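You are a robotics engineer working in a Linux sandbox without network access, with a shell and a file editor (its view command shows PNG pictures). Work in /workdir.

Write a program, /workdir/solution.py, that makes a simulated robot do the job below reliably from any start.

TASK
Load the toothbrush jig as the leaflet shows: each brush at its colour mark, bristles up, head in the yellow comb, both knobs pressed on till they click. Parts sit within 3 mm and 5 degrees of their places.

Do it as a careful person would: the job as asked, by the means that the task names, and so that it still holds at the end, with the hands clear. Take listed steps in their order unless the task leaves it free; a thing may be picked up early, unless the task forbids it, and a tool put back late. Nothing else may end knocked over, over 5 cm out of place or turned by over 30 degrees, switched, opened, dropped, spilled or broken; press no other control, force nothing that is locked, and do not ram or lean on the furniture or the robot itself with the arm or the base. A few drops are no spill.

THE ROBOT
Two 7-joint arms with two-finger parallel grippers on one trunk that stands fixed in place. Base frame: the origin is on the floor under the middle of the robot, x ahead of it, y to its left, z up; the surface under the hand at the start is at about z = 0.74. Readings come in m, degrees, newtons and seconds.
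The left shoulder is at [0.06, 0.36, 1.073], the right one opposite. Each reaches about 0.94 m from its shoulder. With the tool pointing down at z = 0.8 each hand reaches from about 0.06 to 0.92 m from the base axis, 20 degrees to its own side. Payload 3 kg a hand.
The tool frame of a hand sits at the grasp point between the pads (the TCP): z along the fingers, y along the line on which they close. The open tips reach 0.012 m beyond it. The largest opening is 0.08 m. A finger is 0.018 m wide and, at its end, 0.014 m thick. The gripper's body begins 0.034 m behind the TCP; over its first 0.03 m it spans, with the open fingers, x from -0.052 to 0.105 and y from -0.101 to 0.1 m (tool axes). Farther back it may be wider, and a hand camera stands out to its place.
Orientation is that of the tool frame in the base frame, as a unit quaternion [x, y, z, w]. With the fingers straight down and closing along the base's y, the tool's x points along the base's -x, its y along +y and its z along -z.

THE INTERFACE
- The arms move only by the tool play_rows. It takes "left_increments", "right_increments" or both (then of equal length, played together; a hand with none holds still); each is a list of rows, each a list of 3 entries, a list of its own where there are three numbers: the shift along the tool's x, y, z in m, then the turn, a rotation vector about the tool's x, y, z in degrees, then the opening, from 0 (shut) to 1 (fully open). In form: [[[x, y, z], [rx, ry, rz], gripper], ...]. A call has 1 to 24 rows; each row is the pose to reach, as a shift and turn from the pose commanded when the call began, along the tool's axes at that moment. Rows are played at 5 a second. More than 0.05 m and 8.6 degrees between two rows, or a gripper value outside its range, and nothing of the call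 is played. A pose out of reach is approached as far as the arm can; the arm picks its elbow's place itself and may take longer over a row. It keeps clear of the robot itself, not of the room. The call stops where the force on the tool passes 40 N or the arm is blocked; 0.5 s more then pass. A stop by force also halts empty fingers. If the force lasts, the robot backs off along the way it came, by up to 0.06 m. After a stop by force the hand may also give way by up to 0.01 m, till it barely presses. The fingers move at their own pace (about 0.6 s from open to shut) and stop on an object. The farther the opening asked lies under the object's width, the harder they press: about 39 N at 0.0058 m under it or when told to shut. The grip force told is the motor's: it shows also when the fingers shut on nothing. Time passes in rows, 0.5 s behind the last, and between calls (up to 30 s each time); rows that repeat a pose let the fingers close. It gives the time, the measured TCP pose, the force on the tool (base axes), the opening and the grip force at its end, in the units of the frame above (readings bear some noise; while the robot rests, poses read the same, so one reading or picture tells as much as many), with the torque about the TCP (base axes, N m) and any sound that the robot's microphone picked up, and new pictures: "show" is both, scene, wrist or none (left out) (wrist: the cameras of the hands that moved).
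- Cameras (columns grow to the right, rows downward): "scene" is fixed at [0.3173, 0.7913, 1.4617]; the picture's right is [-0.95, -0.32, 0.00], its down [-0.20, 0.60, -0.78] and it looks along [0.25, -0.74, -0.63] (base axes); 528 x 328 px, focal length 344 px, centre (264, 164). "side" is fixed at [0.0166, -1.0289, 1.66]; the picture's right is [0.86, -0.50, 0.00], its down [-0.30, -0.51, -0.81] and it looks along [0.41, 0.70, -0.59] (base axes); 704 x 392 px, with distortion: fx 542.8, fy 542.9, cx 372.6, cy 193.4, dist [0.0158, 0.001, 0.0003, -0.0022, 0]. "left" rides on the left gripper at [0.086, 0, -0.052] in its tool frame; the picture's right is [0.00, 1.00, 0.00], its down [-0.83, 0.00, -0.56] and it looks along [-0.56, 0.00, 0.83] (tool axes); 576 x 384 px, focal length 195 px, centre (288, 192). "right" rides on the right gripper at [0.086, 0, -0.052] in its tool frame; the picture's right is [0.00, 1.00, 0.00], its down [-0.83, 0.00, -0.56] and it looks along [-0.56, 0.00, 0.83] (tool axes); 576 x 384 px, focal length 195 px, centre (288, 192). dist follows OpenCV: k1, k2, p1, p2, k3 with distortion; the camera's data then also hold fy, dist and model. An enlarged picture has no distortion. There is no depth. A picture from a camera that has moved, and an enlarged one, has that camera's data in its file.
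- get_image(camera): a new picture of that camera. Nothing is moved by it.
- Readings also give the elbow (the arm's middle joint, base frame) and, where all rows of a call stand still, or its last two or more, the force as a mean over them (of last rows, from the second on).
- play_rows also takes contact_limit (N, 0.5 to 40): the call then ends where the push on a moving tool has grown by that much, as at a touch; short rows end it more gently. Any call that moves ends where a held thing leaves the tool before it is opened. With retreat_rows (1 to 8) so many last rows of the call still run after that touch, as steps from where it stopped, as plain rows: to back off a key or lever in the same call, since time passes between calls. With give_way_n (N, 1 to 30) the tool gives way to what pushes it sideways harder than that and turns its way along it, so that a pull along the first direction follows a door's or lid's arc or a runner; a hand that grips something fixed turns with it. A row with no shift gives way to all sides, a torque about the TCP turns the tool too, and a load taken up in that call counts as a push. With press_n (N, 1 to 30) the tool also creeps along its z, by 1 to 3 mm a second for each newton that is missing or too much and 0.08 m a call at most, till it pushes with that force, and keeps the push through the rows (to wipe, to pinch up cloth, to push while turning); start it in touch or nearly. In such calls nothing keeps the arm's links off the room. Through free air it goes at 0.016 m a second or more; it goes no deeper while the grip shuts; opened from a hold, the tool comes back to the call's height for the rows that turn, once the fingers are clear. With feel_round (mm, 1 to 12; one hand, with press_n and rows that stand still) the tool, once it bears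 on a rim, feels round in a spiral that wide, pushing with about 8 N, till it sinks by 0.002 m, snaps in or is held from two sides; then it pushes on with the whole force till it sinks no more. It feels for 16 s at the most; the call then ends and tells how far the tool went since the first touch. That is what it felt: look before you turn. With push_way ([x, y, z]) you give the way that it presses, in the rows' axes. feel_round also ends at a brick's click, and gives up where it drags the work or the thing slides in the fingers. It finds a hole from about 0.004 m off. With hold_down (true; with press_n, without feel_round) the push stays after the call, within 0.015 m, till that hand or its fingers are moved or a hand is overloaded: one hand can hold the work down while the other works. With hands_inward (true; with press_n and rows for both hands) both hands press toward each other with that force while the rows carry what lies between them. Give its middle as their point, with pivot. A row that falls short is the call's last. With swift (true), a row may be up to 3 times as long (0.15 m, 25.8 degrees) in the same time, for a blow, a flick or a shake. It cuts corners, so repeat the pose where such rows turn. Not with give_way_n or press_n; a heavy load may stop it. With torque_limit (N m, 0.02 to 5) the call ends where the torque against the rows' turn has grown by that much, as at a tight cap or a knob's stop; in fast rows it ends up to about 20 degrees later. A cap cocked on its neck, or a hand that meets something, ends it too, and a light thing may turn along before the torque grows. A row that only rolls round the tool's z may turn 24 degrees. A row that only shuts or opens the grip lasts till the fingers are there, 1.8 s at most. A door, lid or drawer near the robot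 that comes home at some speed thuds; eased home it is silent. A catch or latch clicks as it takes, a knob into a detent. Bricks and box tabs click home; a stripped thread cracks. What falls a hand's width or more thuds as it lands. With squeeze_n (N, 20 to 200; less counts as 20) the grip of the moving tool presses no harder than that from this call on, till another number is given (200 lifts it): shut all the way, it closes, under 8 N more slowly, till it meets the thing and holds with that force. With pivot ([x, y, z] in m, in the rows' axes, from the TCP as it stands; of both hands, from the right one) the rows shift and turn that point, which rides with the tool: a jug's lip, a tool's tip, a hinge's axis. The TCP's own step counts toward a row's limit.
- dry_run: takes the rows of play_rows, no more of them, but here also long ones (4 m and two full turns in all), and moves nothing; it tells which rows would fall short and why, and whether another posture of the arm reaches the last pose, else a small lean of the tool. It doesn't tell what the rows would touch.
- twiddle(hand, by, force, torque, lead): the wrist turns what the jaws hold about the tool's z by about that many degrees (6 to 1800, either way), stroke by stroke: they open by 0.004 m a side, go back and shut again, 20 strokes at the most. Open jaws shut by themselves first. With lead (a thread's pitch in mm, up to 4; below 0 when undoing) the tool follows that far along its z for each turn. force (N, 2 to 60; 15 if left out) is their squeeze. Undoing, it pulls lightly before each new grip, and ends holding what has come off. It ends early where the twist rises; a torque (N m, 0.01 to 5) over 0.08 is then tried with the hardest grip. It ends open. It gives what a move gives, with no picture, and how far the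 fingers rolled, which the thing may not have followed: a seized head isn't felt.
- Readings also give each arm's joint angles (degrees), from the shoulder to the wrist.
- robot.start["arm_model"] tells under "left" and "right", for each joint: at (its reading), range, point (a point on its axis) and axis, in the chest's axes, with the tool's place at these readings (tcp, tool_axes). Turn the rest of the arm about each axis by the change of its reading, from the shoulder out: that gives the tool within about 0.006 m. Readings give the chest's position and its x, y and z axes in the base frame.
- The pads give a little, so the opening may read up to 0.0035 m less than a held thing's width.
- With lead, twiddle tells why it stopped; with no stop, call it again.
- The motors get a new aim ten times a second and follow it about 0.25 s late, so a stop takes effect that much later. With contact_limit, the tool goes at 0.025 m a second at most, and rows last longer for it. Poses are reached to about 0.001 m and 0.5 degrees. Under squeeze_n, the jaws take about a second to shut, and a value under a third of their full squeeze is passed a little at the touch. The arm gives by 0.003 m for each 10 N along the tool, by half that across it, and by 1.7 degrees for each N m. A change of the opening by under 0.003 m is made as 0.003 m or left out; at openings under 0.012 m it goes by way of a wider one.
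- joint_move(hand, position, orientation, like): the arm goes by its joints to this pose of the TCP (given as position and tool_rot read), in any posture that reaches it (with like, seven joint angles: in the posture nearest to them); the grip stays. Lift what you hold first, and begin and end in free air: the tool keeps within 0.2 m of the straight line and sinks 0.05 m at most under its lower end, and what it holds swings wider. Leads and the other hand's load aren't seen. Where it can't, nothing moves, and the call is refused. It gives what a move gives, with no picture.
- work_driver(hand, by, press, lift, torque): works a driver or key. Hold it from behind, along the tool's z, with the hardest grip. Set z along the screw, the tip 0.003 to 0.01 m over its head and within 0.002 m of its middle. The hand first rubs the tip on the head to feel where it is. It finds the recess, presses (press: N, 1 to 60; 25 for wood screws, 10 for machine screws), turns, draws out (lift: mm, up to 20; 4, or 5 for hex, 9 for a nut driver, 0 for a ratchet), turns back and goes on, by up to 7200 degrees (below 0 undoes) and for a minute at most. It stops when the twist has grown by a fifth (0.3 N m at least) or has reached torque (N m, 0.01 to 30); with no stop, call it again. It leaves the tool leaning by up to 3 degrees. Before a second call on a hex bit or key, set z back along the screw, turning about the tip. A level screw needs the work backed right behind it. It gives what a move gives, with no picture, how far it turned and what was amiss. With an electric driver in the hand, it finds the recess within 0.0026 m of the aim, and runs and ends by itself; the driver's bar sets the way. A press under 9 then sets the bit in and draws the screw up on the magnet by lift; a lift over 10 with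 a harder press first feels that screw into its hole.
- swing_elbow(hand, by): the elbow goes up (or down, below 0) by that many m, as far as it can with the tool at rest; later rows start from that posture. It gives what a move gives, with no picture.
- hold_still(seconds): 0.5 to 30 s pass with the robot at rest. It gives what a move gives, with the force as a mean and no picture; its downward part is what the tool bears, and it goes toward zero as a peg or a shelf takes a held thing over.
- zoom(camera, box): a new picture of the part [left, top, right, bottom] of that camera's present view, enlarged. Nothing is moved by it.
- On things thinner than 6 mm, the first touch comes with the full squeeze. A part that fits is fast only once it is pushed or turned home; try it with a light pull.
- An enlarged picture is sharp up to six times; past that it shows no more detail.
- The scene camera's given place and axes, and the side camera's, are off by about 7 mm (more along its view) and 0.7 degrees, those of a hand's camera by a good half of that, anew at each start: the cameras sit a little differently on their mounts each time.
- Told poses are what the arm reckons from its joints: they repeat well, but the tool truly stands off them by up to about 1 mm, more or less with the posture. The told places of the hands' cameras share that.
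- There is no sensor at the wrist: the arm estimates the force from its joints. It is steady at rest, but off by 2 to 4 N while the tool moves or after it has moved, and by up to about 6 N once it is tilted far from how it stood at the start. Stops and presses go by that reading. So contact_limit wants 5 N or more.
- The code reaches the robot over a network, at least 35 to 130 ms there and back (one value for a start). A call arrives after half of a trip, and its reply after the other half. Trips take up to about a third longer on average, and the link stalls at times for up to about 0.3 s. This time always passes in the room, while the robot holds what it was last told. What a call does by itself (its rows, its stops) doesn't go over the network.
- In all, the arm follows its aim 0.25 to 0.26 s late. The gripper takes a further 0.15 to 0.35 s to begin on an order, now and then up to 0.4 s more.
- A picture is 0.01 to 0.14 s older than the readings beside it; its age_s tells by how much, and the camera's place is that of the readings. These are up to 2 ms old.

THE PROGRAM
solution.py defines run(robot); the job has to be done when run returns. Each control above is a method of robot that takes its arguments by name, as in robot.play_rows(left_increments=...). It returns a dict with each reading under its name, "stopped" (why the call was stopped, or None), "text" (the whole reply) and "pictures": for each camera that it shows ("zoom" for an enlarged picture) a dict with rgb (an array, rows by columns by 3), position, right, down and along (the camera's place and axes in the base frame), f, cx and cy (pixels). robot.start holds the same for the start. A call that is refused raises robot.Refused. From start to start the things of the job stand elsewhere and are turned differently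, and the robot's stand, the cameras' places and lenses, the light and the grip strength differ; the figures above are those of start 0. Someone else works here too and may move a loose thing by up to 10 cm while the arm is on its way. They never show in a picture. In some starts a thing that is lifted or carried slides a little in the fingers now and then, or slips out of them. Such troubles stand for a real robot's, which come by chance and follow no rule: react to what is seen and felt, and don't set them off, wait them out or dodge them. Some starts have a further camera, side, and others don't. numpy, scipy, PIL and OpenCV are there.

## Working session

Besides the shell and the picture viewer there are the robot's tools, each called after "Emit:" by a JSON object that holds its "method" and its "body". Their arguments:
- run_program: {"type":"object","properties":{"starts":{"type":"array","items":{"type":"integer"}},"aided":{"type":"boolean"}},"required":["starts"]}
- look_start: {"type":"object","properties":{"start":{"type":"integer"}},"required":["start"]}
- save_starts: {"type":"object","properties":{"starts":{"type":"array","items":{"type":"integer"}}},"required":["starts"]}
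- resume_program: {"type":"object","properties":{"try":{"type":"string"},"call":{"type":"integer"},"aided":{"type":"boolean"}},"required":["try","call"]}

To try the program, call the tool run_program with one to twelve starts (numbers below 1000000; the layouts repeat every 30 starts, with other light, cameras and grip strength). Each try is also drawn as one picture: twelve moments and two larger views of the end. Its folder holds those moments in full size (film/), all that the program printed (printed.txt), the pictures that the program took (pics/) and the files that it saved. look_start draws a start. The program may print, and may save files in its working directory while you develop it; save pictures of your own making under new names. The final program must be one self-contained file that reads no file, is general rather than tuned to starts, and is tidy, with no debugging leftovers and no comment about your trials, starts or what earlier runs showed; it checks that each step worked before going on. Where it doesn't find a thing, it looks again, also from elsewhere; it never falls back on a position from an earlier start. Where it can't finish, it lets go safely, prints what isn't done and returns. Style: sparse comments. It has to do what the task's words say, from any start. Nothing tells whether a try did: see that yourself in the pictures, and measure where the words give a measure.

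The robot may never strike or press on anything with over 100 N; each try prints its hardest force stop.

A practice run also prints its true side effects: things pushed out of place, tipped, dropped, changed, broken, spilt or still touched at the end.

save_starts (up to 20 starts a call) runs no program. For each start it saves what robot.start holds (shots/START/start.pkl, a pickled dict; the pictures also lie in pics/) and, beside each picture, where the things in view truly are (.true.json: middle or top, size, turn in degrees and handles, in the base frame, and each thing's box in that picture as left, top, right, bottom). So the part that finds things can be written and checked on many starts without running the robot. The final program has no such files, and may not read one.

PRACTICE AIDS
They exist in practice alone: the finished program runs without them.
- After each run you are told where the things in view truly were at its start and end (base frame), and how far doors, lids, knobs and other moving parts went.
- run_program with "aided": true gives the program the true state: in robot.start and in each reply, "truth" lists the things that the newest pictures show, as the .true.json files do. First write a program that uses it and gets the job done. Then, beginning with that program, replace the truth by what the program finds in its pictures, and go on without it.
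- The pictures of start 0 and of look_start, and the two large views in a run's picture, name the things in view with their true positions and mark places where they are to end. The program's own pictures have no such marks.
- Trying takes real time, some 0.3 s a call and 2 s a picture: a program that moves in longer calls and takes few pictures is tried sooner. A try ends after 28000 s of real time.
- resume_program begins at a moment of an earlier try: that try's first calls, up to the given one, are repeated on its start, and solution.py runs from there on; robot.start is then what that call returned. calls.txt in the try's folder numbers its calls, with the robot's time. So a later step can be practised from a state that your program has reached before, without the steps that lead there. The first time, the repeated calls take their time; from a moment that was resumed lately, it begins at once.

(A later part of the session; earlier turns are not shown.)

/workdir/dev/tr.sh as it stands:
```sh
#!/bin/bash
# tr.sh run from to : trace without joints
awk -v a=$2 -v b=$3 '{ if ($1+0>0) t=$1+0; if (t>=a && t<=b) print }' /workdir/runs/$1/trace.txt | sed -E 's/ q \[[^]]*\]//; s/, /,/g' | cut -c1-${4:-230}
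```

Emit:
{"method": "run_program", "body": {"starts": [121,130,132,133,134,135,136,137,138,139,140,141]}}

```text
start 121: the program ran to its end; ended at 611 s after 395 calls; force stops 0; side effects: none; picture: runs/056_start121/film.png
truly, at the start (base frame, m): handle comb middle [0.409, 0.085, 0.753], turned 104.0 degrees; neck comb middle [0.807, 0.157, 0.753], turned -94.0 degrees; sample toothbrush middle [0.531, 0.609, 0.749], turned -105.0 degrees; sample toothbrush middle [0.407, -0.179, 0.749], turned 67.0 degrees; sample toothbrush middle [0.656, 0.453, 0.749], turned 94.0 degrees; sample toothbrush middle [0.532, -0.146, 0.749], turned 60.0 degrees; sample toothbrush middle [0.839, 0.434, 0.749], turned -108.0 degrees; sample toothbrush middle [0.776, -0.177, 0.749], turned 88.0 degrees; sample toothbrush middle [0.498, 0.393, 0.749], turned 104.0 degrees; sample toothbrush middle [0.83, -0.181, 0.749], turned 95.0 degrees; sample toothbrush middle [0.684, -0.199, 0.749], turned 103.0 degrees; sample toothbrush middle [0.738, 0.539, 0.749], turned -81.0 degrees; keeper bar middle [0.879, -0.061, 0.745], turned -90.0 degrees; push knob middle [0.605, 0.345, 0.749], turned -117.0 degrees; push knob middle [0.499, 0.055, 0.749], turned 142.0 degrees
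truly, at the end (base frame, m): handle comb middle [0.635, 0.151, 0.763], turned 90.0 degrees; neck comb middle [0.732, 0.151, 0.763], turned -90.0 degrees; sample toothbrush middle [0.683, 0.282, 0.775], turned 0.0 degrees; sample toothbrush middle [0.683, 0.253, 0.775], turned 0.0 degrees; sample toothbrush middle [0.683, 0.224, 0.775], turned 0.0 degrees; sample toothbrush middle [0.684, 0.137, 0.775], turned 0.0 degrees; sample toothbrush middle [0.683, 0.195, 0.775], turned 0.0 degrees; sample toothbrush middle [0.683, 0.108, 0.775], turned 0.0 degrees; sample toothbrush middle [0.685, 0.166, 0.775], turned 0.0 degrees; sample toothbrush middle [0.683, 0.079, 0.775], turned 0.0 degrees; sample toothbrush middle [0.683, 0.02, 0.775], turned 0.0 degrees; sample toothbrush middle [0.683, 0.049, 0.775], turned 0.0 degrees; keeper bar middle [0.689, 0.151, 0.784], turned -90.0 degrees; push knob middle [0.689, 0.316, 0.799], turned -114.0 degrees; push knob middle [0.689, -0.016, 0.799], turned 141.0 degrees
The jig is loaded.
real 596 cpu 35

start 130: the program ran to its end; ended at 748 s after 458 calls; force stops 0; side effects: none; picture: runs/056_start130/film.png
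truly, at the start (base frame, m): handle comb middle [0.539, -0.007, 0.753], turned -84.0 degrees; neck comb middle [0.814, -0.086, 0.753], turned -97.0 degrees; sample toothbrush middle [0.502, 0.304, 0.749], turned -88.0 degrees; sample toothbrush middle [0.484, -0.272, 0.749], turned 124.0 degrees; sample toothbrush middle [0.651, 0.286, 0.749], turned -92.0 degrees; sample toothbrush middle [0.574, -0.499, 0.749], turned 94.0 degrees; sample toothbrush middle [0.847, 0.275, 0.749], turned 52.0 degrees; sample toothbrush middle [0.734, -0.441, 0.749], turned -101.0 degrees; sample toothbrush middle [0.575, 0.296, 0.749], turned 68.0 degrees; sample toothbrush middle [0.8, -0.359, 0.749], turned -89.0 degrees; sample toothbrush middle [0.644, -0.381, 0.749], turned -91.0 degrees; sample toothbrush middle [0.742, 0.307, 0.749], turned 87.0 degrees; keeper bar middle [0.881, -0.081, 0.745], turned -93.0 degrees; push knob middle [0.451, 0.015, 0.749], turned 96.0 degrees; push knob middle [0.577, -0.251, 0.749], turned -50.0 degrees
truly, at the end (base frame, m): handle comb middle [0.635, -0.049, 0.763], turned -90.0 degrees; neck comb middle [0.732, -0.049, 0.763], turned -90.0 degrees; sample toothbrush middle [0.683, 0.082, 0.775], turned 0.0 degrees; sample toothbrush middle [0.684, 0.053, 0.775], turned 0.0 degrees; sample toothbrush middle [0.684, 0.024, 0.775], turned 0.0 degrees; sample toothbrush middle [0.684, -0.092, 0.775], turned 0.0 degrees; sample toothbrush middle [0.684, -0.034, 0.775], turned 0.0 degrees; sample toothbrush middle [0.684, -0.063, 0.775], turned 0.0 degrees; sample toothbrush middle [0.683, -0.005, 0.775], turned 0.0 degrees; sample toothbrush middle [0.683, -0.121, 0.775], turned 0.0 degrees; sample toothbrush middle [0.683, -0.18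, 0.775], turned 0.0 degrees; sample toothbrush middle [0.684, -0.15, 0.775], turned 0.0 degrees; keeper bar middle [0.689, -0.05, 0.784], turned -90.0 degrees; push knob middle [0.689, 0.116, 0.799], turned 97.0 degrees; push knob middle [0.689, -0.216, 0.799], turned -50.0 degrees
Looking again: the white brush slipped out of the fingers.
The jig is loaded.
real 701 cpu 52

start 132: the program ran to its end; ended at 626 s after 408 calls; force stops 0; side effects: none; picture: runs/056_start132/film.png
truly, at the start (base frame, m): handle comb middle [0.401, 0.083, 0.753], turned 78.0 degrees; neck comb middle [0.811, 0.018, 0.753], turned -90.0 degrees; sample toothbrush middle [0.382, 0.375, 0.749], turned 168.0 degrees; sample toothbrush middle [0.469, -0.178, 0.749], turned 170.0 degrees; sample toothbrush middle [0.666, 0.345, 0.749], turned 85.0 degrees; sample toothbrush middle [0.596, -0.256, 0.749], turned 86.0 degrees; sample toothbrush middle [0.804, 0.391, 0.749], turned -75.0 degrees; sample toothbrush middle [0.753, -0.229, 0.749], turned 87.0 degrees; sample toothbrush middle [0.544, 0.325, 0.749], turned -97.0 degrees; sample toothbrush middle [0.84, -0.326, 0.749], turned 113.0 degrees; sample toothbrush middle [0.674, -0.246, 0.749], turned 107.0 degrees; sample toothbrush middle [0.731, 0.425, 0.749], turned -95.0 degrees; keeper bar middle [0.873, 0.165, 0.745], turned -93.0 degrees; push knob middle [0.501, 0.127, 0.749], turned -67.0 degrees; push knob middle [0.545, -0.06, 0.749], turned 59.0 degrees
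truly, at the end (base frame, m): handle comb middle [0.635, 0.051, 0.763], turned 90.0 degrees; neck comb middle [0.732, 0.051, 0.763], turned -90.0 degrees; sample toothbrush middle [0.684, 0.181, 0.775], turned 0.0 degrees; sample toothbrush middle [0.684, 0.152, 0.775], turned 0.0 degrees; sample toothbrush middle [0.684, 0.123, 0.775], turned 0.0 degrees; sample toothbrush middle [0.684, 0.007, 0.775], turned 0.0 degrees; sample toothbrush middle [0.683, 0.094, 0.775], turned 0.0 degrees; sample toothbrush middle [0.683, 0.036, 0.775], turned 0.0 degrees; sample toothbrush middle [0.685, 0.065, 0.775], turned 0.0 degrees; sample toothbrush middle [0.683, -0.022, 0.775], turned 0.0 degrees; sample toothbrush middle [0.683, -0.08, 0.775], turned 0.0 degrees; sample toothbrush middle [0.684, -0.051, 0.775], turned 0.0 degrees; keeper bar middle [0.689, 0.05, 0.784], turned -90.0 degrees; push knob middle [0.689, 0.216, 0.799], turned -67.0 degrees; push knob middle [0.689, -0.116, 0.799], turned 59.0 degrees
The jig is loaded.
real 601 cpu 35

start 133: the program ran to its end; ended at 665 s after 419 calls; force stops 0; side effects: none; picture: runs/056_start133/film.png
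truly, at the start (base frame, m): handle comb middle [0.5, -0.017, 0.753], turned -69.0 degrees; neck comb middle [0.824, -0.02, 0.753], turned -90.0 degrees; sample toothbrush middle [0.497, 0.269, 0.749], turned -129.0 degrees; sample toothbrush middle [0.421, -0.31, 0.749], turned -81.0 degrees; sample toothbrush middle [0.675, 0.374, 0.749], turned 91.0 degrees; sample toothbrush middle [0.539, -0.276, 0.749], turned -78.0 degrees; sample toothbrush middle [0.884, 0.273, 0.749], turned -24.0 degrees; sample toothbrush middle [0.761, -0.278, 0.749], turned 85.0 degrees; sample toothbrush middle [0.598, 0.328, 0.749], turned 81.0 degrees; sample toothbrush middle [0.857, -0.343, 0.749], turned 107.0 degrees; sample toothbrush middle [0.661, -0.297, 0.749], turned -64.0 degrees; sample toothbrush middle [0.753, 0.454, 0.749], turned -118.0 degrees; keeper bar middle [0.871, 0.035, 0.745], turned -91.0 degrees; push knob middle [0.399, 0.082, 0.749], turned 2.0 degrees; push knob middle [0.399, -0.102, 0.749], turned 55.0 degrees
truly, at the end (base frame, m): handle comb middle [0.635, 0.051, 0.763], turned -90.0 degrees; neck comb middle [0.732, 0.051, 0.763], turned -90.0 degrees; sample toothbrush middle [0.683, 0.182, 0.775], turned 0.0 degrees; sample toothbrush middle [0.683, 0.153, 0.775], turned 0.0 degrees; sample toothbrush middle [0.683, 0.123, 0.775], turned 0.0 degrees; sample toothbrush middle [0.684, 0.037, 0.775], turned 0.0 degrees; sample toothbrush middle [0.683, 0.066, 0.775], turned 0.0 degrees; sample toothbrush middle [0.683, 0.008, 0.775], turned 0.0 degrees; sample toothbrush middle [0.684, 0.095, 0.775], turned 0.0 degrees; sample toothbrush middle [0.685, -0.021, 0.775], turned 0.0 degrees; sample toothbrush middle [0.683, -0.08, 0.775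], turned 0.0 degrees; sample toothbrush middle [0.683, -0.05, 0.775], turned 0.0 degrees; keeper bar middle [0.69, 0.05, 0.784], turned -90.0 degrees; push knob middle [0.689, 0.216, 0.799], turned 2.0 degrees; push knob middle [0.689, -0.116, 0.799], turned 57.0 degrees
The jig is loaded.
real 621 cpu 39

start 134: the program ran to its end; ended at 679 s after 399 calls; force stops 0; side effects: none; picture: runs/056_start134/film.png
truly, at the start (base frame, m): handle comb middle [0.448, 0.162, 0.753], turned -74.0 degrees; neck comb middle [0.826, 0.166, 0.753], turned 90.0 degrees; sample toothbrush middle [0.417, 0.462, 0.749], turned -55.0 degrees; sample toothbrush middle [0.403, -0.253, 0.749], turned 138.0 degrees; sample toothbrush middle [0.683, 0.548, 0.749], turned 88.0 degrees; sample toothbrush middle [0.545, -0.207, 0.749], turned 86.0 degrees; sample toothbrush middle [0.866, 0.519, 0.749], turned 142.0 degrees; sample toothbrush middle [0.755, -0.176, 0.749], turned 90.0 degrees; sample toothbrush middle [0.565, 0.46, 0.749], turned -47.0 degrees; sample toothbrush middle [0.845, -0.261, 0.749], turned -86.0 degrees; sample toothbrush middle [0.669, -0.215, 0.749], turned -95.0 degrees; sample toothbrush middle [0.733, 0.434, 0.749], turned -89.0 degrees; keeper bar middle [0.864, 0.182, 0.745], turned -90.0 degrees; push knob middle [0.524, 0.256, 0.749], turned 101.0 degrees; push knob middle [0.506, -0.042, 0.749], turned 89.0 degrees
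truly, at the end (base frame, m): handle comb middle [0.635, 0.151, 0.763], turned -90.0 degrees; neck comb middle [0.732, 0.151, 0.763], turned 90.0 degrees; sample toothbrush middle [0.683, 0.282, 0.775], turned 0.0 degrees; sample toothbrush middle [0.684, 0.252, 0.775], turned 0.0 degrees; sample toothbrush middle [0.684, 0.224, 0.775], turned 0.0 degrees; sample toothbrush middle [0.684, 0.107, 0.775], turned 0.0 degrees; sample toothbrush middle [0.685, 0.195, 0.775], turned 0.0 degrees; sample toothbrush middle [0.684, 0.137, 0.775], turned 0.0 degrees; sample toothbrush middle [0.683, 0.165, 0.775], turned 0.0 degrees; sample toothbrush middle [0.683, 0.079, 0.775], turned 0.0 degrees; sample toothbrush middle [0.685, 0.02, 0.775], turned 0.0 degrees; sample toothbrush middle [0.684, 0.05, 0.775], turned 0.0 degrees; keeper bar middle [0.689, 0.15, 0.784], turned -90.0 degrees; push knob middle [0.689, 0.316, 0.799], turned 100.0 degrees; push knob middle [0.689, -0.016, 0.799], turned 89.0 degrees
The jig is loaded.
real 639 cpu 37

start 135: the program ran to its end; ended at 732 s after 450 calls; force stops 0; side effects: none; picture: runs/056_start135/film.png
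truly, at the start (base frame, m): handle comb middle [0.443, 0.042, 0.753], turned 133.0 degrees; neck comb middle [0.8, -0.055, 0.753], turned -88.0 degrees; sample toothbrush middle [0.405, 0.338, 0.749], turned -160.0 degrees; sample toothbrush middle [0.549, -0.219, 0.749], turned -92.0 degrees; sample toothbrush middle [0.659, 0.357, 0.749], turned 92.0 degrees; sample toothbrush middle [0.609, -0.242, 0.749], turned 86.0 degrees; sample toothbrush middle [0.817, 0.342, 0.749], turned -101.0 degrees; sample toothbrush middle [0.745, -0.3, 0.749], turned 96.0 degrees; sample toothbrush middle [0.544, 0.418, 0.749], turned 95.0 degrees; sample toothbrush middle [0.924, -0.227, 0.749], turned -42.0 degrees; sample toothbrush middle [0.681, -0.27, 0.749], turned -77.0 degrees; sample toothbrush middle [0.724, 0.349, 0.749], turned 87.0 degrees; keeper bar middle [0.868, 0.051, 0.745], turned -89.0 degrees; push knob middle [0.417, 0.217, 0.749], turned 62.0 degrees; push knob middle [0.465, -0.206, 0.749], turned 127.0 degrees
truly, at the end (base frame, m): handle comb middle [0.635, 0.051, 0.763], turned 90.0 degrees; neck comb middle [0.732, 0.051, 0.763], turned 90.0 degrees; sample toothbrush middle [0.683, 0.182, 0.775], turned 0.0 degrees; sample toothbrush middle [0.683, 0.153, 0.775], turned 0.0 degrees; sample toothbrush middle [0.683, 0.124, 0.775], turned 0.0 degrees; sample toothbrush middle [0.684, 0.037, 0.775], turned 0.0 degrees; sample toothbrush middle [0.684, 0.066, 0.775], turned 0.0 degrees; sample toothbrush middle [0.684, 0.007, 0.775], turned 0.0 degrees; sample toothbrush middle [0.683, 0.095, 0.775], turned 0.0 degrees; sample toothbrush middle [0.684, -0.021, 0.775], turned 0.0 degrees; sample toothbrush middle [0.684, -0.08, 0.775], turned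 0.0 degrees; sample toothbrush middle [0.683, -0.05, 0.775], turned 0.0 degrees; keeper bar middle [0.689, 0.05, 0.784], turned -90.0 degrees; push knob middle [0.689, 0.216, 0.799], turned 62.0 degrees; push knob middle [0.689, -0.116, 0.799], turned 128.0 degrees
The jig is loaded.
real 669 cpu 43

start 136: the program ran to its end; ended at 848 s after 509 calls; force stops 0; side effects: none; picture: runs/056_start136/film.png
truly, at the start (base frame, m): handle comb middle [0.433, -0.001, 0.753], turned 134.0 degrees; neck comb middle [0.823, -0.016, 0.753], turned -93.0 degrees; sample toothbrush middle [0.489, 0.281, 0.749], turned -91.0 degrees; sample toothbrush middle [0.374, -0.352, 0.749], turned -19.0 degrees; sample toothbrush middle [0.668, 0.292, 0.749], turned 97.0 degrees; sample toothbrush middle [0.518, -0.365, 0.749], turned 79.0 degrees; sample toothbrush middle [0.834, 0.282, 0.749], turned -116.0 degrees; sample toothbrush middle [0.721, -0.488, 0.749], turned -89.0 degrees; sample toothbrush middle [0.54, 0.282, 0.749], turned 78.0 degrees; sample toothbrush middle [0.786, -0.324, 0.749], turned -103.0 degrees; sample toothbrush middle [0.606, -0.434, 0.749], turned 100.0 degrees; sample toothbrush middle [0.75, 0.245, 0.749], turned -82.0 degrees; keeper bar middle [0.877, -0.05, 0.745], turned -90.0 degrees; push knob middle [0.586, 0.151, 0.749], turned 55.0 degrees; push knob middle [0.458, -0.213, 0.749], turned 106.0 degrees
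truly, at the end (base frame, m): handle comb middle [0.635, -0.049, 0.763], turned 90.0 degrees; neck comb middle [0.732, -0.05, 0.763], turned 90.0 degrees; sample toothbrush middle [0.683, 0.081, 0.775], turned 0.0 degrees; sample toothbrush middle [0.683, 0.052, 0.775], turned 0.0 degrees; sample toothbrush middle [0.684, 0.023, 0.775], turned 0.0 degrees; sample toothbrush middle [0.684, -0.064, 0.775], turned 0.0 degrees; sample toothbrush middle [0.683, -0.006, 0.775], turned 0.0 degrees; sample toothbrush middle [0.683, -0.093, 0.775], turned 0.0 degrees; sample toothbrush middle [0.684, -0.035, 0.775], turned 0.0 degrees; sample toothbrush middle [0.684, -0.122, 0.775], turned 0.0 degrees; sample toothbrush middle [0.683, -0.18, 0.775], turned 0.0 degrees; sample toothbrush middle [0.684, -0.151, 0.775], turned -1.0 degrees; keeper bar middle [0.69, -0.049, 0.784], turned -90.0 degrees; push knob middle [0.689, 0.116, 0.799], turned 56.0 degrees; push knob middle [0.689, -0.216, 0.799], turned 107.0 degrees
Looking again: the orange brush slipped out of the fingers.
The jig is loaded.
real 762 cpu 53

start 137: the program ran to its end; ended at 687 s after 420 calls; force stops 0; side effects: none; picture: runs/056_start137/film.png
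truly, at the start (base frame, m): handle comb middle [0.498, -0.014, 0.753], turned 79.0 degrees; neck comb middle [0.824, 0.006, 0.753], turned -89.0 degrees; sample toothbrush middle [0.47, 0.396, 0.749], turned 108.0 degrees; sample toothbrush middle [0.412, -0.326, 0.749], turned 145.0 degrees; sample toothbrush middle [0.685, 0.403, 0.749], turned 94.0 degrees; sample toothbrush middle [0.613, -0.382, 0.749], turned 93.0 degrees; sample toothbrush middle [0.815, 0.384, 0.749], turned -90.0 degrees; sample toothbrush middle [0.737, -0.266, 0.749], turned 95.0 degrees; sample toothbrush middle [0.603, 0.34, 0.749], turned -68.0 degrees; sample toothbrush middle [0.86, -0.367, 0.749], turned -78.0 degrees; sample toothbrush middle [0.663, -0.294, 0.749], turned -84.0 degrees; sample toothbrush middle [0.758, 0.383, 0.749], turned -97.0 degrees; keeper bar middle [0.869, 0.049, 0.745], turned -91.0 degrees; push knob middle [0.449, 0.174, 0.749], turned 153.0 degrees; push knob middle [0.396, -0.126, 0.749], turned -119.0 degrees; toothbrush jig leaflet middle [1.009, 0.056, 0.873], turned -92.0 degrees
truly, at the end (base frame, m): handle comb middle [0.635, 0.051, 0.763], turned 90.0 degrees; neck comb middle [0.732, 0.051, 0.763], turned -90.0 degrees; sample toothbrush middle [0.684, 0.182, 0.775], turned 0.0 degrees; sample toothbrush middle [0.683, 0.153, 0.775], turned 0.0 degrees; sample toothbrush middle [0.684, 0.124, 0.775], turned 0.0 degrees; sample toothbrush middle [0.683, 0.008, 0.775], turned 0.0 degrees; sample toothbrush middle [0.683, 0.095, 0.775], turned 0.0 degrees; sample toothbrush middle [0.684, 0.037, 0.775], turned 0.0 degrees; sample toothbrush middle [0.683, 0.065, 0.775], turned 0.0 degrees; sample toothbrush middle [0.683, -0.022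, 0.775], turned 0.0 degrees; sample toothbrush middle [0.685, -0.08, 0.775], turned 0.0 degrees; sample toothbrush middle [0.683, -0.05, 0.775], turned 0.0 degrees; keeper bar middle [0.689, 0.05, 0.784], turned -90.0 degrees; push knob middle [0.689, 0.216, 0.799], turned 153.0 degrees; push knob middle [0.689, -0.116, 0.799], turned -119.0 degrees
The jig is loaded.
real 637 cpu 38

start 138: the program ran to its end; ended at 685 s after 425 calls; force stops 0; side effects: none; picture: runs/056_start138/film.png
truly, at the start (base frame, m): handle comb middle [0.436, -0.014, 0.753], turned -78.0 degrees; neck comb middle [0.877, -0.013, 0.753], turned -87.0 degrees; sample toothbrush middle [0.48, 0.241, 0.749], turned 146.0 degrees; sample toothbrush middle [0.382, -0.375, 0.749], turned -37.0 degrees; sample toothbrush middle [0.673, 0.37, 0.749], turned -85.0 degrees; sample toothbrush middle [0.502, -0.384, 0.749], turned 90.0 degrees; sample toothbrush middle [0.892, 0.251, 0.749], turned 36.0 degrees; sample toothbrush middle [0.734, -0.335, 0.749], turned 87.0 degrees; sample toothbrush middle [0.622, 0.25, 0.749], turned 90.0 degrees; sample toothbrush middle [0.831, -0.378, 0.749], turned -60.0 degrees; sample toothbrush middle [0.662, -0.377, 0.749], turned -95.0 degrees; sample toothbrush middle [0.776, 0.313, 0.749], turned -98.0 degrees; keeper bar middle [0.799, -0.078, 0.745], turned -90.0 degrees; push knob middle [0.552, 0.084, 0.749], turned 28.0 degrees; push knob middle [0.637, -0.254, 0.749], turned -2.0 degrees
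truly, at the end (base frame, m): handle comb middle [0.635, -0.049, 0.763], turned -90.0 degrees; neck comb middle [0.732, -0.049, 0.763], turned 90.0 degrees; sample toothbrush middle [0.683, 0.082, 0.775], turned 0.0 degrees; sample toothbrush middle [0.684, 0.053, 0.775], turned 0.0 degrees; sample toothbrush middle [0.684, 0.024, 0.775], turned 0.0 degrees; sample toothbrush middle [0.684, -0.092, 0.775], turned 0.0 degrees; sample toothbrush middle [0.683, -0.005, 0.775], turned 0.0 degrees; sample toothbrush middle [0.684, -0.063, 0.775], turned 0.0 degrees; sample toothbrush middle [0.685, -0.034, 0.775], turned 0.0 degrees; sample toothbrush middle [0.683, -0.121, 0.775], turned 0.0 degrees; sample toothbrush middle [0.684, -0.18, 0.775], turned 0.0 degrees; sample toothbrush middle [0.683, -0.15, 0.775], turned 0.0 degrees; keeper bar middle [0.689, -0.049, 0.784], turned -90.0 degrees; push knob middle [0.689, 0.116, 0.799], turned 27.0 degrees; push knob middle [0.689, -0.216, 0.799], turned -2.0 degrees
The jig is loaded.
real 666 cpu 40

start 139: the program ran to its end; ended at 826 s after 492 calls; force stops 0; side effects: none; picture: runs/056_start139/film.png
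truly, at the start (base frame, m): handle comb middle [0.471, 0.014, 0.753], turned -70.0 degrees; neck comb middle [0.816, -0.024, 0.753], turned -92.0 degrees; sample toothbrush middle [0.456, 0.357, 0.749], turned -118.0 degrees; sample toothbrush middle [0.334, -0.32, 0.749], turned 66.0 degrees; sample toothbrush middle [0.646, 0.31, 0.749], turned 91.0 degrees; sample toothbrush middle [0.5, -0.339, 0.749], turned 88.0 degrees; sample toothbrush middle [0.886, 0.3, 0.749], turned 47.0 degrees; sample toothbrush middle [0.721, -0.387, 0.749], turned 92.0 degrees; sample toothbrush middle [0.596, 0.259, 0.749], turned 93.0 degrees; sample toothbrush middle [0.809, -0.379, 0.749], turned -56.0 degrees; sample toothbrush middle [0.66, -0.467, 0.749], turned -102.0 degrees; sample toothbrush middle [0.762, 0.279, 0.749], turned 75.0 degrees; keeper bar middle [0.869, -0.067, 0.745], turned -89.0 degrees; push knob middle [0.538, 0.225, 0.749], turned 138.0 degrees; push knob middle [0.573, -0.249, 0.749], turned 160.0 degrees
truly, at the end (base frame, m): handle comb middle [0.635, -0.049, 0.763], turned -90.0 degrees; neck comb middle [0.732, -0.049, 0.763], turned -90.0 degrees; sample toothbrush middle [0.683, 0.081, 0.775], turned 0.0 degrees; sample toothbrush middle [0.684, 0.052, 0.775], turned 0.0 degrees; sample toothbrush middle [0.684, 0.023, 0.775], turned 0.0 degrees; sample toothbrush middle [0.683, -0.064, 0.775], turned 0.0 degrees; sample toothbrush middle [0.684, -0.006, 0.775], turned 0.0 degrees; sample toothbrush middle [0.683, -0.093, 0.775], turned 0.0 degrees; sample toothbrush middle [0.683, -0.035, 0.775], turned 0.0 degrees; sample toothbrush middle [0.683, -0.122, 0.775], turned 0.0 degrees; sample toothbrush middle [0.685, -0.18, 0.775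], turned 0.0 degrees; sample toothbrush middle [0.684, -0.151, 0.775], turned 0.0 degrees; keeper bar middle [0.688, -0.049, 0.784], turned -90.0 degrees; push knob middle [0.689, 0.116, 0.799], turned 137.0 degrees; push knob middle [0.689, -0.216, 0.799], turned 160.0 degrees
Looking again: the yellow comb is not where it was.
Looking again: the white brush slipped out of the fingers.
The jig is loaded.
real 806 cpu 72

start 140: the program ran to its end; ended at 698 s after 445 calls; force stops 0; side effects: none; picture: runs/056_start140/film.png
truly, at the start (base frame, m): handle comb middle [0.471, -0.086, 0.753], turned -116.0 degrees; neck comb middle [0.806, -0.029, 0.753], turned -86.0 degrees; sample toothbrush middle [0.475, 0.257, 0.749], turned 71.0 degrees; sample toothbrush middle [0.492, -0.36, 0.749], turned 17.0 degrees; sample toothbrush middle [0.676, 0.267, 0.749], turned 90.0 degrees; sample toothbrush middle [0.615, -0.374, 0.749], turned 89.0 degrees; sample toothbrush middle [0.845, 0.266, 0.749], turned -133.0 degrees; sample toothbrush middle [0.741, -0.397, 0.749], turned -82.0 degrees; sample toothbrush middle [0.571, 0.306, 0.749], turned 99.0 degrees; sample toothbrush middle [0.83, -0.337, 0.749], turned 110.0 degrees; sample toothbrush middle [0.672, -0.419, 0.749], turned -75.0 degrees; sample toothbrush middle [0.733, 0.251, 0.749], turned -97.0 degrees; keeper bar middle [0.873, -0.033, 0.745], turned -92.0 degrees; push knob middle [0.449, 0.135, 0.749], turned -103.0 degrees; push knob middle [0.393, -0.258, 0.749], turned -11.0 degrees
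truly, at the end (base frame, m): handle comb middle [0.635, -0.049, 0.763], turned -90.0 degrees; neck comb middle [0.732, -0.049, 0.763], turned -90.0 degrees; sample toothbrush middle [0.683, 0.082, 0.775], turned 0.0 degrees; sample toothbrush middle [0.683, 0.053, 0.775], turned 0.0 degrees; sample toothbrush middle [0.684, 0.024, 0.775], turned 0.0 degrees; sample toothbrush middle [0.683, -0.063, 0.775], turned 0.0 degrees; sample toothbrush middle [0.684, -0.034, 0.775], turned 0.0 degrees; sample toothbrush middle [0.683, -0.092, 0.775], turned 0.0 degrees; sample toothbrush middle [0.685, -0.005, 0.775], turned 0.0 degrees; sample toothbrush middle [0.683, -0.121, 0.775], turned 0.0 degrees; sample toothbrush middle [0.683, -0.18, 0.775], turned 0.0 degrees; sample toothbrush middle [0.684, -0.151, 0.775], turned 0.0 degrees; keeper bar middle [0.69, -0.049, 0.784], turned -90.0 degrees; push knob middle [0.689, 0.116, 0.799], turned -103.0 degrees; push knob middle [0.689, -0.216, 0.799], turned -10.0 degrees
The jig is loaded.
real 651 cpu 41

start 141: the program ran to its end; ended at 1464 s after 810 calls; force stops 0; side effects: none; picture: runs/056_start141/film.png
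truly, at the start (base frame, m): handle comb middle [0.441, 0.145, 0.753], turned 85.0 degrees; neck comb middle [0.834, 0.204, 0.753], turned -86.0 degrees; sample toothbrush middle [0.49, 0.455, 0.749], turned 92.0 degrees; sample toothbrush middle [0.419, -0.248, 0.749], turned -65.0 degrees; sample toothbrush middle [0.68, 0.472, 0.749], turned 94.0 degrees; sample toothbrush middle [0.552, -0.099, 0.749], turned -90.0 degrees; sample toothbrush middle [0.808, 0.503, 0.749], turned 75.0 degrees; sample toothbrush middle [0.73, -0.156, 0.749], turned -91.0 degrees; sample toothbrush middle [0.581, 0.455, 0.749], turned 93.0 degrees; sample toothbrush middle [0.798, -0.115, 0.749], turned 87.0 degrees; sample toothbrush middle [0.591, -0.166, 0.749], turned 90.0 degrees; sample toothbrush middle [0.74, 0.442, 0.749], turned 86.0 degrees; keeper bar middle [0.885, 0.085, 0.745], turned -90.0 degrees; push knob middle [0.506, 0.264, 0.749], turned 163.0 degrees; push knob middle [0.514, -0.064, 0.749], turned 168.0 degrees
truly, at the end (base frame, m): handle comb middle [0.635, 0.151, 0.763], turned 90.0 degrees; neck comb middle [0.732, 0.151, 0.763], turned -90.0 degrees; sample toothbrush middle [0.683, 0.282, 0.775], turned 0.0 degrees; sample toothbrush middle [0.684, 0.253, 0.775], turned 0.0 degrees; sample toothbrush middle [0.683, 0.224, 0.775], turned 0.0 degrees; sample toothbrush middle [0.684, 0.137, 0.775], turned 0.0 degrees; sample toothbrush middle [0.684, 0.195, 0.775], turned 0.0 degrees; sample toothbrush middle [0.684, 0.108, 0.775], turned 0.0 degrees; sample toothbrush middle [0.684, 0.165, 0.775], turned 0.0 degrees; sample toothbrush middle [0.683, 0.079, 0.775], turned 0.0 degrees; sample toothbrush middle [0.683, 0.02, 0.775], turned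 0.0 degrees; sample toothbrush middle [0.685, 0.05, 0.775], turned 0.0 degrees; keeper bar middle [0.824, 0.386, 0.745], turned -88.0 degrees; push knob middle [0.506, 0.264, 0.749], turned 163.0 degrees; push knob middle [0.514, -0.064, 0.749], turned 168.0 degrees
Giving up: the red bar could not be seated. Not loaded: red bar, brass knob, brass knob.
real 1205 cpu 109
```

```bash
cd /workdir/dev && ./tr.sh 056_start141 0 2000 170 | grep "bar\|leaflet" | grep -v "gauge\|recogn" | head -48; grep -h "leaflet" ../runs/056_start141/trace.txt | head -2
```

```text
#  leaflet 0.31850001215934753 [874.52,355.66,739.65,2.81,-0.0,0.0]
#  red bar 1.0 0.79 [885.89,85.49,739.65,90.5,-0.0,0.0]
#  drag red bar left [885.61,85.58,764.64,-18.38,-38.0,-180.0] [-0.012,0.0434,0.0]
#  sight red bar 1.0 [884.84,85.69,738.42,90.23,-0.0,0.0] [0.21,1.06,0.0,-0.27,-0.0,0.0]
#  examine red bar [0.0,-0.0,0.0] 0.7954 [875.28,123.9,738.42,90.08,-0.0,0.0]
#  drag red bar left [878.49,122.97,763.04,-16.15,-24.0,-180.0] [-0.0212,0.0212,0.0]
#  sight red bar 1.0 [874.07,123.5,738.42,90.18,-0.0,0.0] [-0.4,1.21,0.0,0.09,-0.0,0.0]
#  examine red bar [0.0,-0.0,0.0] 0.8048 [854.95,143.66,738.42,90.73,-0.0,0.0]
#  drag red bar left [860.54,187.33,762.03,167.83,12.0,180.0] [-0.0285,0.1011,0.0]
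#  sight red bar 0.99 [855.1,144.16,738.42,90.67,-0.0,0.0] [0.49,-0.16,0.0,-0.07,-0.0,0.0]
#  examine red bar [0.0,-0.0,0.0] 0.7522 [826.84,243.41,738.42,90.89,-0.0,0.0]
#  drag red bar left [826.84,243.41,760.42,171.36,-0.0,180.0] [-0.0016,0.105,0.0]
#  sight red bar 0.98 [827.68,243.34,738.42,90.76,-0.0,0.0] [-0.09,-0.84,0.0,-0.13,-0.0,0.0]
#  examine red bar [0.0,-0.0,0.0] 0.8072 [826.3,343.89,738.42,90.78,-0.0,0.0]
#  drag red bar left [826.3,343.89,760.42,178.79,-0.0,180.0] [-0.0041,0.0144,0.0]
#  sight red bar 0.98 [826.96,343.92,738.42,90.78,-0.0,0.0] [0.02,-0.67,0.0,0.0,-0.0,0.0]
#  examine red bar [0.0,-0.0,0.0] 0.8156 [823.55,357.01,738.42,90.85,-0.0,0.0]
#  drag red bar left [823.55,357.01,760.42,179.77,-0.0,180.0] [-0.0002,0.015,0.0]
#  sight red bar 0.98 [824.16,357.16,738.42,90.85,-0.0,0.0] [0.14,-0.61,0.0,-0.0,-0.0,0.0]
#  examine red bar [0.0,-0.0,0.0] 0.8146 [824.05,371.48,738.42,90.91,-0.0,0.0]
#  drag red bar left [824.05,371.48,760.42,-179.14,-0.0,180.0] [-0.0002,0.015,0.0]
#  sight red bar 0.97 [824.73,371.99,738.42,90.93,-0.0,0.0] [0.5,-0.69,0.0,0.02,-0.0,0.0]
#  examine red bar [0.0,-0.0,0.0] 0.8476 [825.71,378.28,738.42,91.17,-0.0,0.0]
#  drag red bar left [825.71,378.28,760.42,-178.63,-0.0,180.0] [-0.0036,-0.0146,0.0]
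#  sight red bar 0.97 [825.97,378.42,738.42,91.16,-0.0,0.0] [0.14,-0.26,0.0,-0.01,-0.0,0.0]
#  examine red bar [0.0,-0.0,0.0] 0.8143 [822.99,363.88,738.42,91.12,-0.0,0.0]
#  drag red bar left [822.99,363.88,760.42,-179.71,-0.0,180.0] [-0.0003,0.015,0.0]
#  sight red bar 0.98 [823.62,364.04,738.42,91.14,-0.0,0.0] [0.15,-0.63,0.0,0.01,-0.0,0.0]
#  examine red bar [0.0,-0.0,0.0] 0.803 [823.08,378.59,738.42,91.18,-0.0,0.0]
#  drag red bar left [823.08,378.59,760.42,-178.61,-0.0,180.0] [0.0003,-0.015,0.0]
#  sight red bar 0.98 [823.61,378.41,738.42,91.19,-0.0,0.0] [-0.19,-0.52,0.0,0.01,-0.0,0.0]
#  examine red bar [0.0,-0.0,0.0] 0.8118 [823.88,366.45,738.42,91.24,-0.0,0.0]
#  drag red bar left [823.88,366.45,760.42,-179.52,-0.0,180.0] [-0.0003,0.015,0.0]
#  sight red bar 0.98 [824.68,366.37,738.42,91.29,-0.0,0.0] [-0.1,-0.8,0.0,0.05,-0.0,0.0]
#  examine red bar [0.0,-0.0,0.0] 0.8143 [824.68,379.21,738.42,91.33,-0.0,0.0]
#  drag red bar left [824.68,379.21,760.42,-178.56,-0.0,180.0] [-0.0035,-0.0146,0.0]
#  sight red bar 0.97 [825.19,379.09,738.42,91.4,-0.0,0.0] [-0.13,-0.51,0.0,0.06,-0.0,0.0]
#  examine red bar [0.0,-0.0,0.0] 0.7673 [823.1,368.92,738.42,91.41,-0.0,0.0]
#  drag red bar left [823.1,368.92,760.42,-179.33,-0.0,180.0] [-0.0004,0.015,0.0]
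#  sight red bar 0.98 [824.01,368.94,738.42,91.37,-0.0,0.0] [0.0,-0.9,0.0,-0.04,-0.0,0.0]
#  examine red bar [0.0,-0.0,0.0] 0.8118 [823.88,382.46,738.42,91.53,-0.0,0.0]
#  drag red bar left [823.88,382.46,760.42,-178.32,-0.0,180.0] [-0.0035,-0.0146,0.0]
#  sight red bar 0.98 [824.32,382.61,738.42,91.53,-0.0,0.0] [0.14,-0.45,0.0,0.01,-0.0,0.0]
#  examine red bar [0.0,-0.0,0.0] 0.8172 [822.05,368.63,738.42,91.58,-0.0,0.0]
#  drag red bar left [822.05,368.63,760.42,-179.35,-0.0,180.0] [-0.0004,0.015,0.0]
#  sight red bar 0.98 [822.41,368.68,738.42,91.58,-0.0,0.0] [0.04,-0.36,0.0,0.01,-0.0,0.0]
#  examine red bar [0.0,-0.0,0.0] 0.8163 [821.74,379.79,738.42,91.67,-0.0,0.0]
#  drag red bar left [821.74,379.79,760.42,-178.51,-0.0,180.0] [-0.0004,0.015,0.0]
#  leaflet 0.31850001215934753 [874.52, 355.66, 739.65, 2.81, -0.0, 0.0]
```

View /workdir/runs/056_start141/film.png

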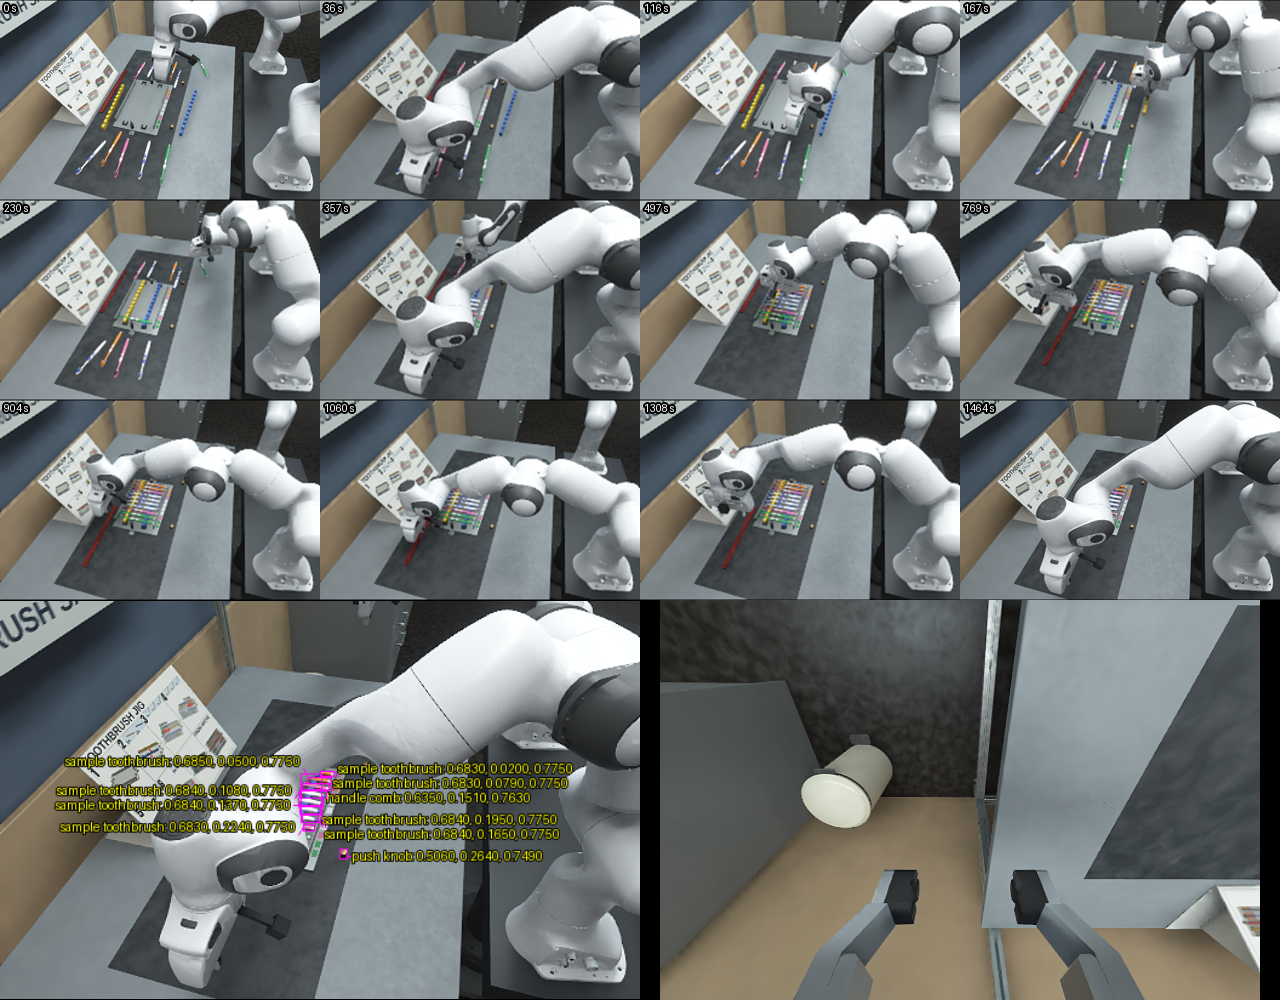

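```bash
cd /workdir/dev; ls; wc -l p*.py; grep -n "leaflet" p*.py
```

```text
base0.py
bench0.py
bench1.py
bm.npy
bm.py
build.sh
cal0.npy
cal1.py
cal2.pkl
cal2.py
clean_v5.py
clean_v6.py
clean_v7.py
devlog.py
ed.py
errs.py
final.py
gb.py
geo.py
gv.py
jy.pkl
mg.py
mont.py
off.py
offc.py
offs.py
p1_geometry.py
p2_shapes.py
p3_vision.py
p4_hand.py
p5_plan.py
p6_job.py
rc.py
rl.py
rm.py
rq.py
rs.py
rt.py
sb.py
sm.sh
t1.py
t_a.py
t_b.py
t_comb.py
t_drop.py
t_fail.py
t_res.py
t_roll.py
t_short.py
t_survey.py
t_tow.py
t_truth.py
t_turn.py
td.py
tj.py
tp.py
tq.py
tr.sh
v1
v2
v3
v4
v5
v6
vf.py
vv.py
  116 p1_geometry.py
  144 p2_shapes.py
  485 p3_vision.py
  179 p4_hand.py
  259 p5_plan.py
  657 p6_job.py
 1840 total
p3_vision.py:471:def spot_leaflet(views, jig):
p3_vision.py:472:    """The middle of the foot of the leaflet, which stands behind the jig."""
p3_vision.py:482:    note("leaflet", score, show(T))
p6_job.py:249:        leaflet = spot_leaflet(views, self.jig)
p6_job.py:250:        if leaflet is None:
p6_job.py:251:            leaflet = spot_leaflet(views + self.overview(self.hands[1], 0.06), self.jig)
p6_job.py:252:        if leaflet is not None:
p6_job.py:253:            self.fixed.append((leaflet @ LEAFLET_LEAN, LEAFLET))
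```

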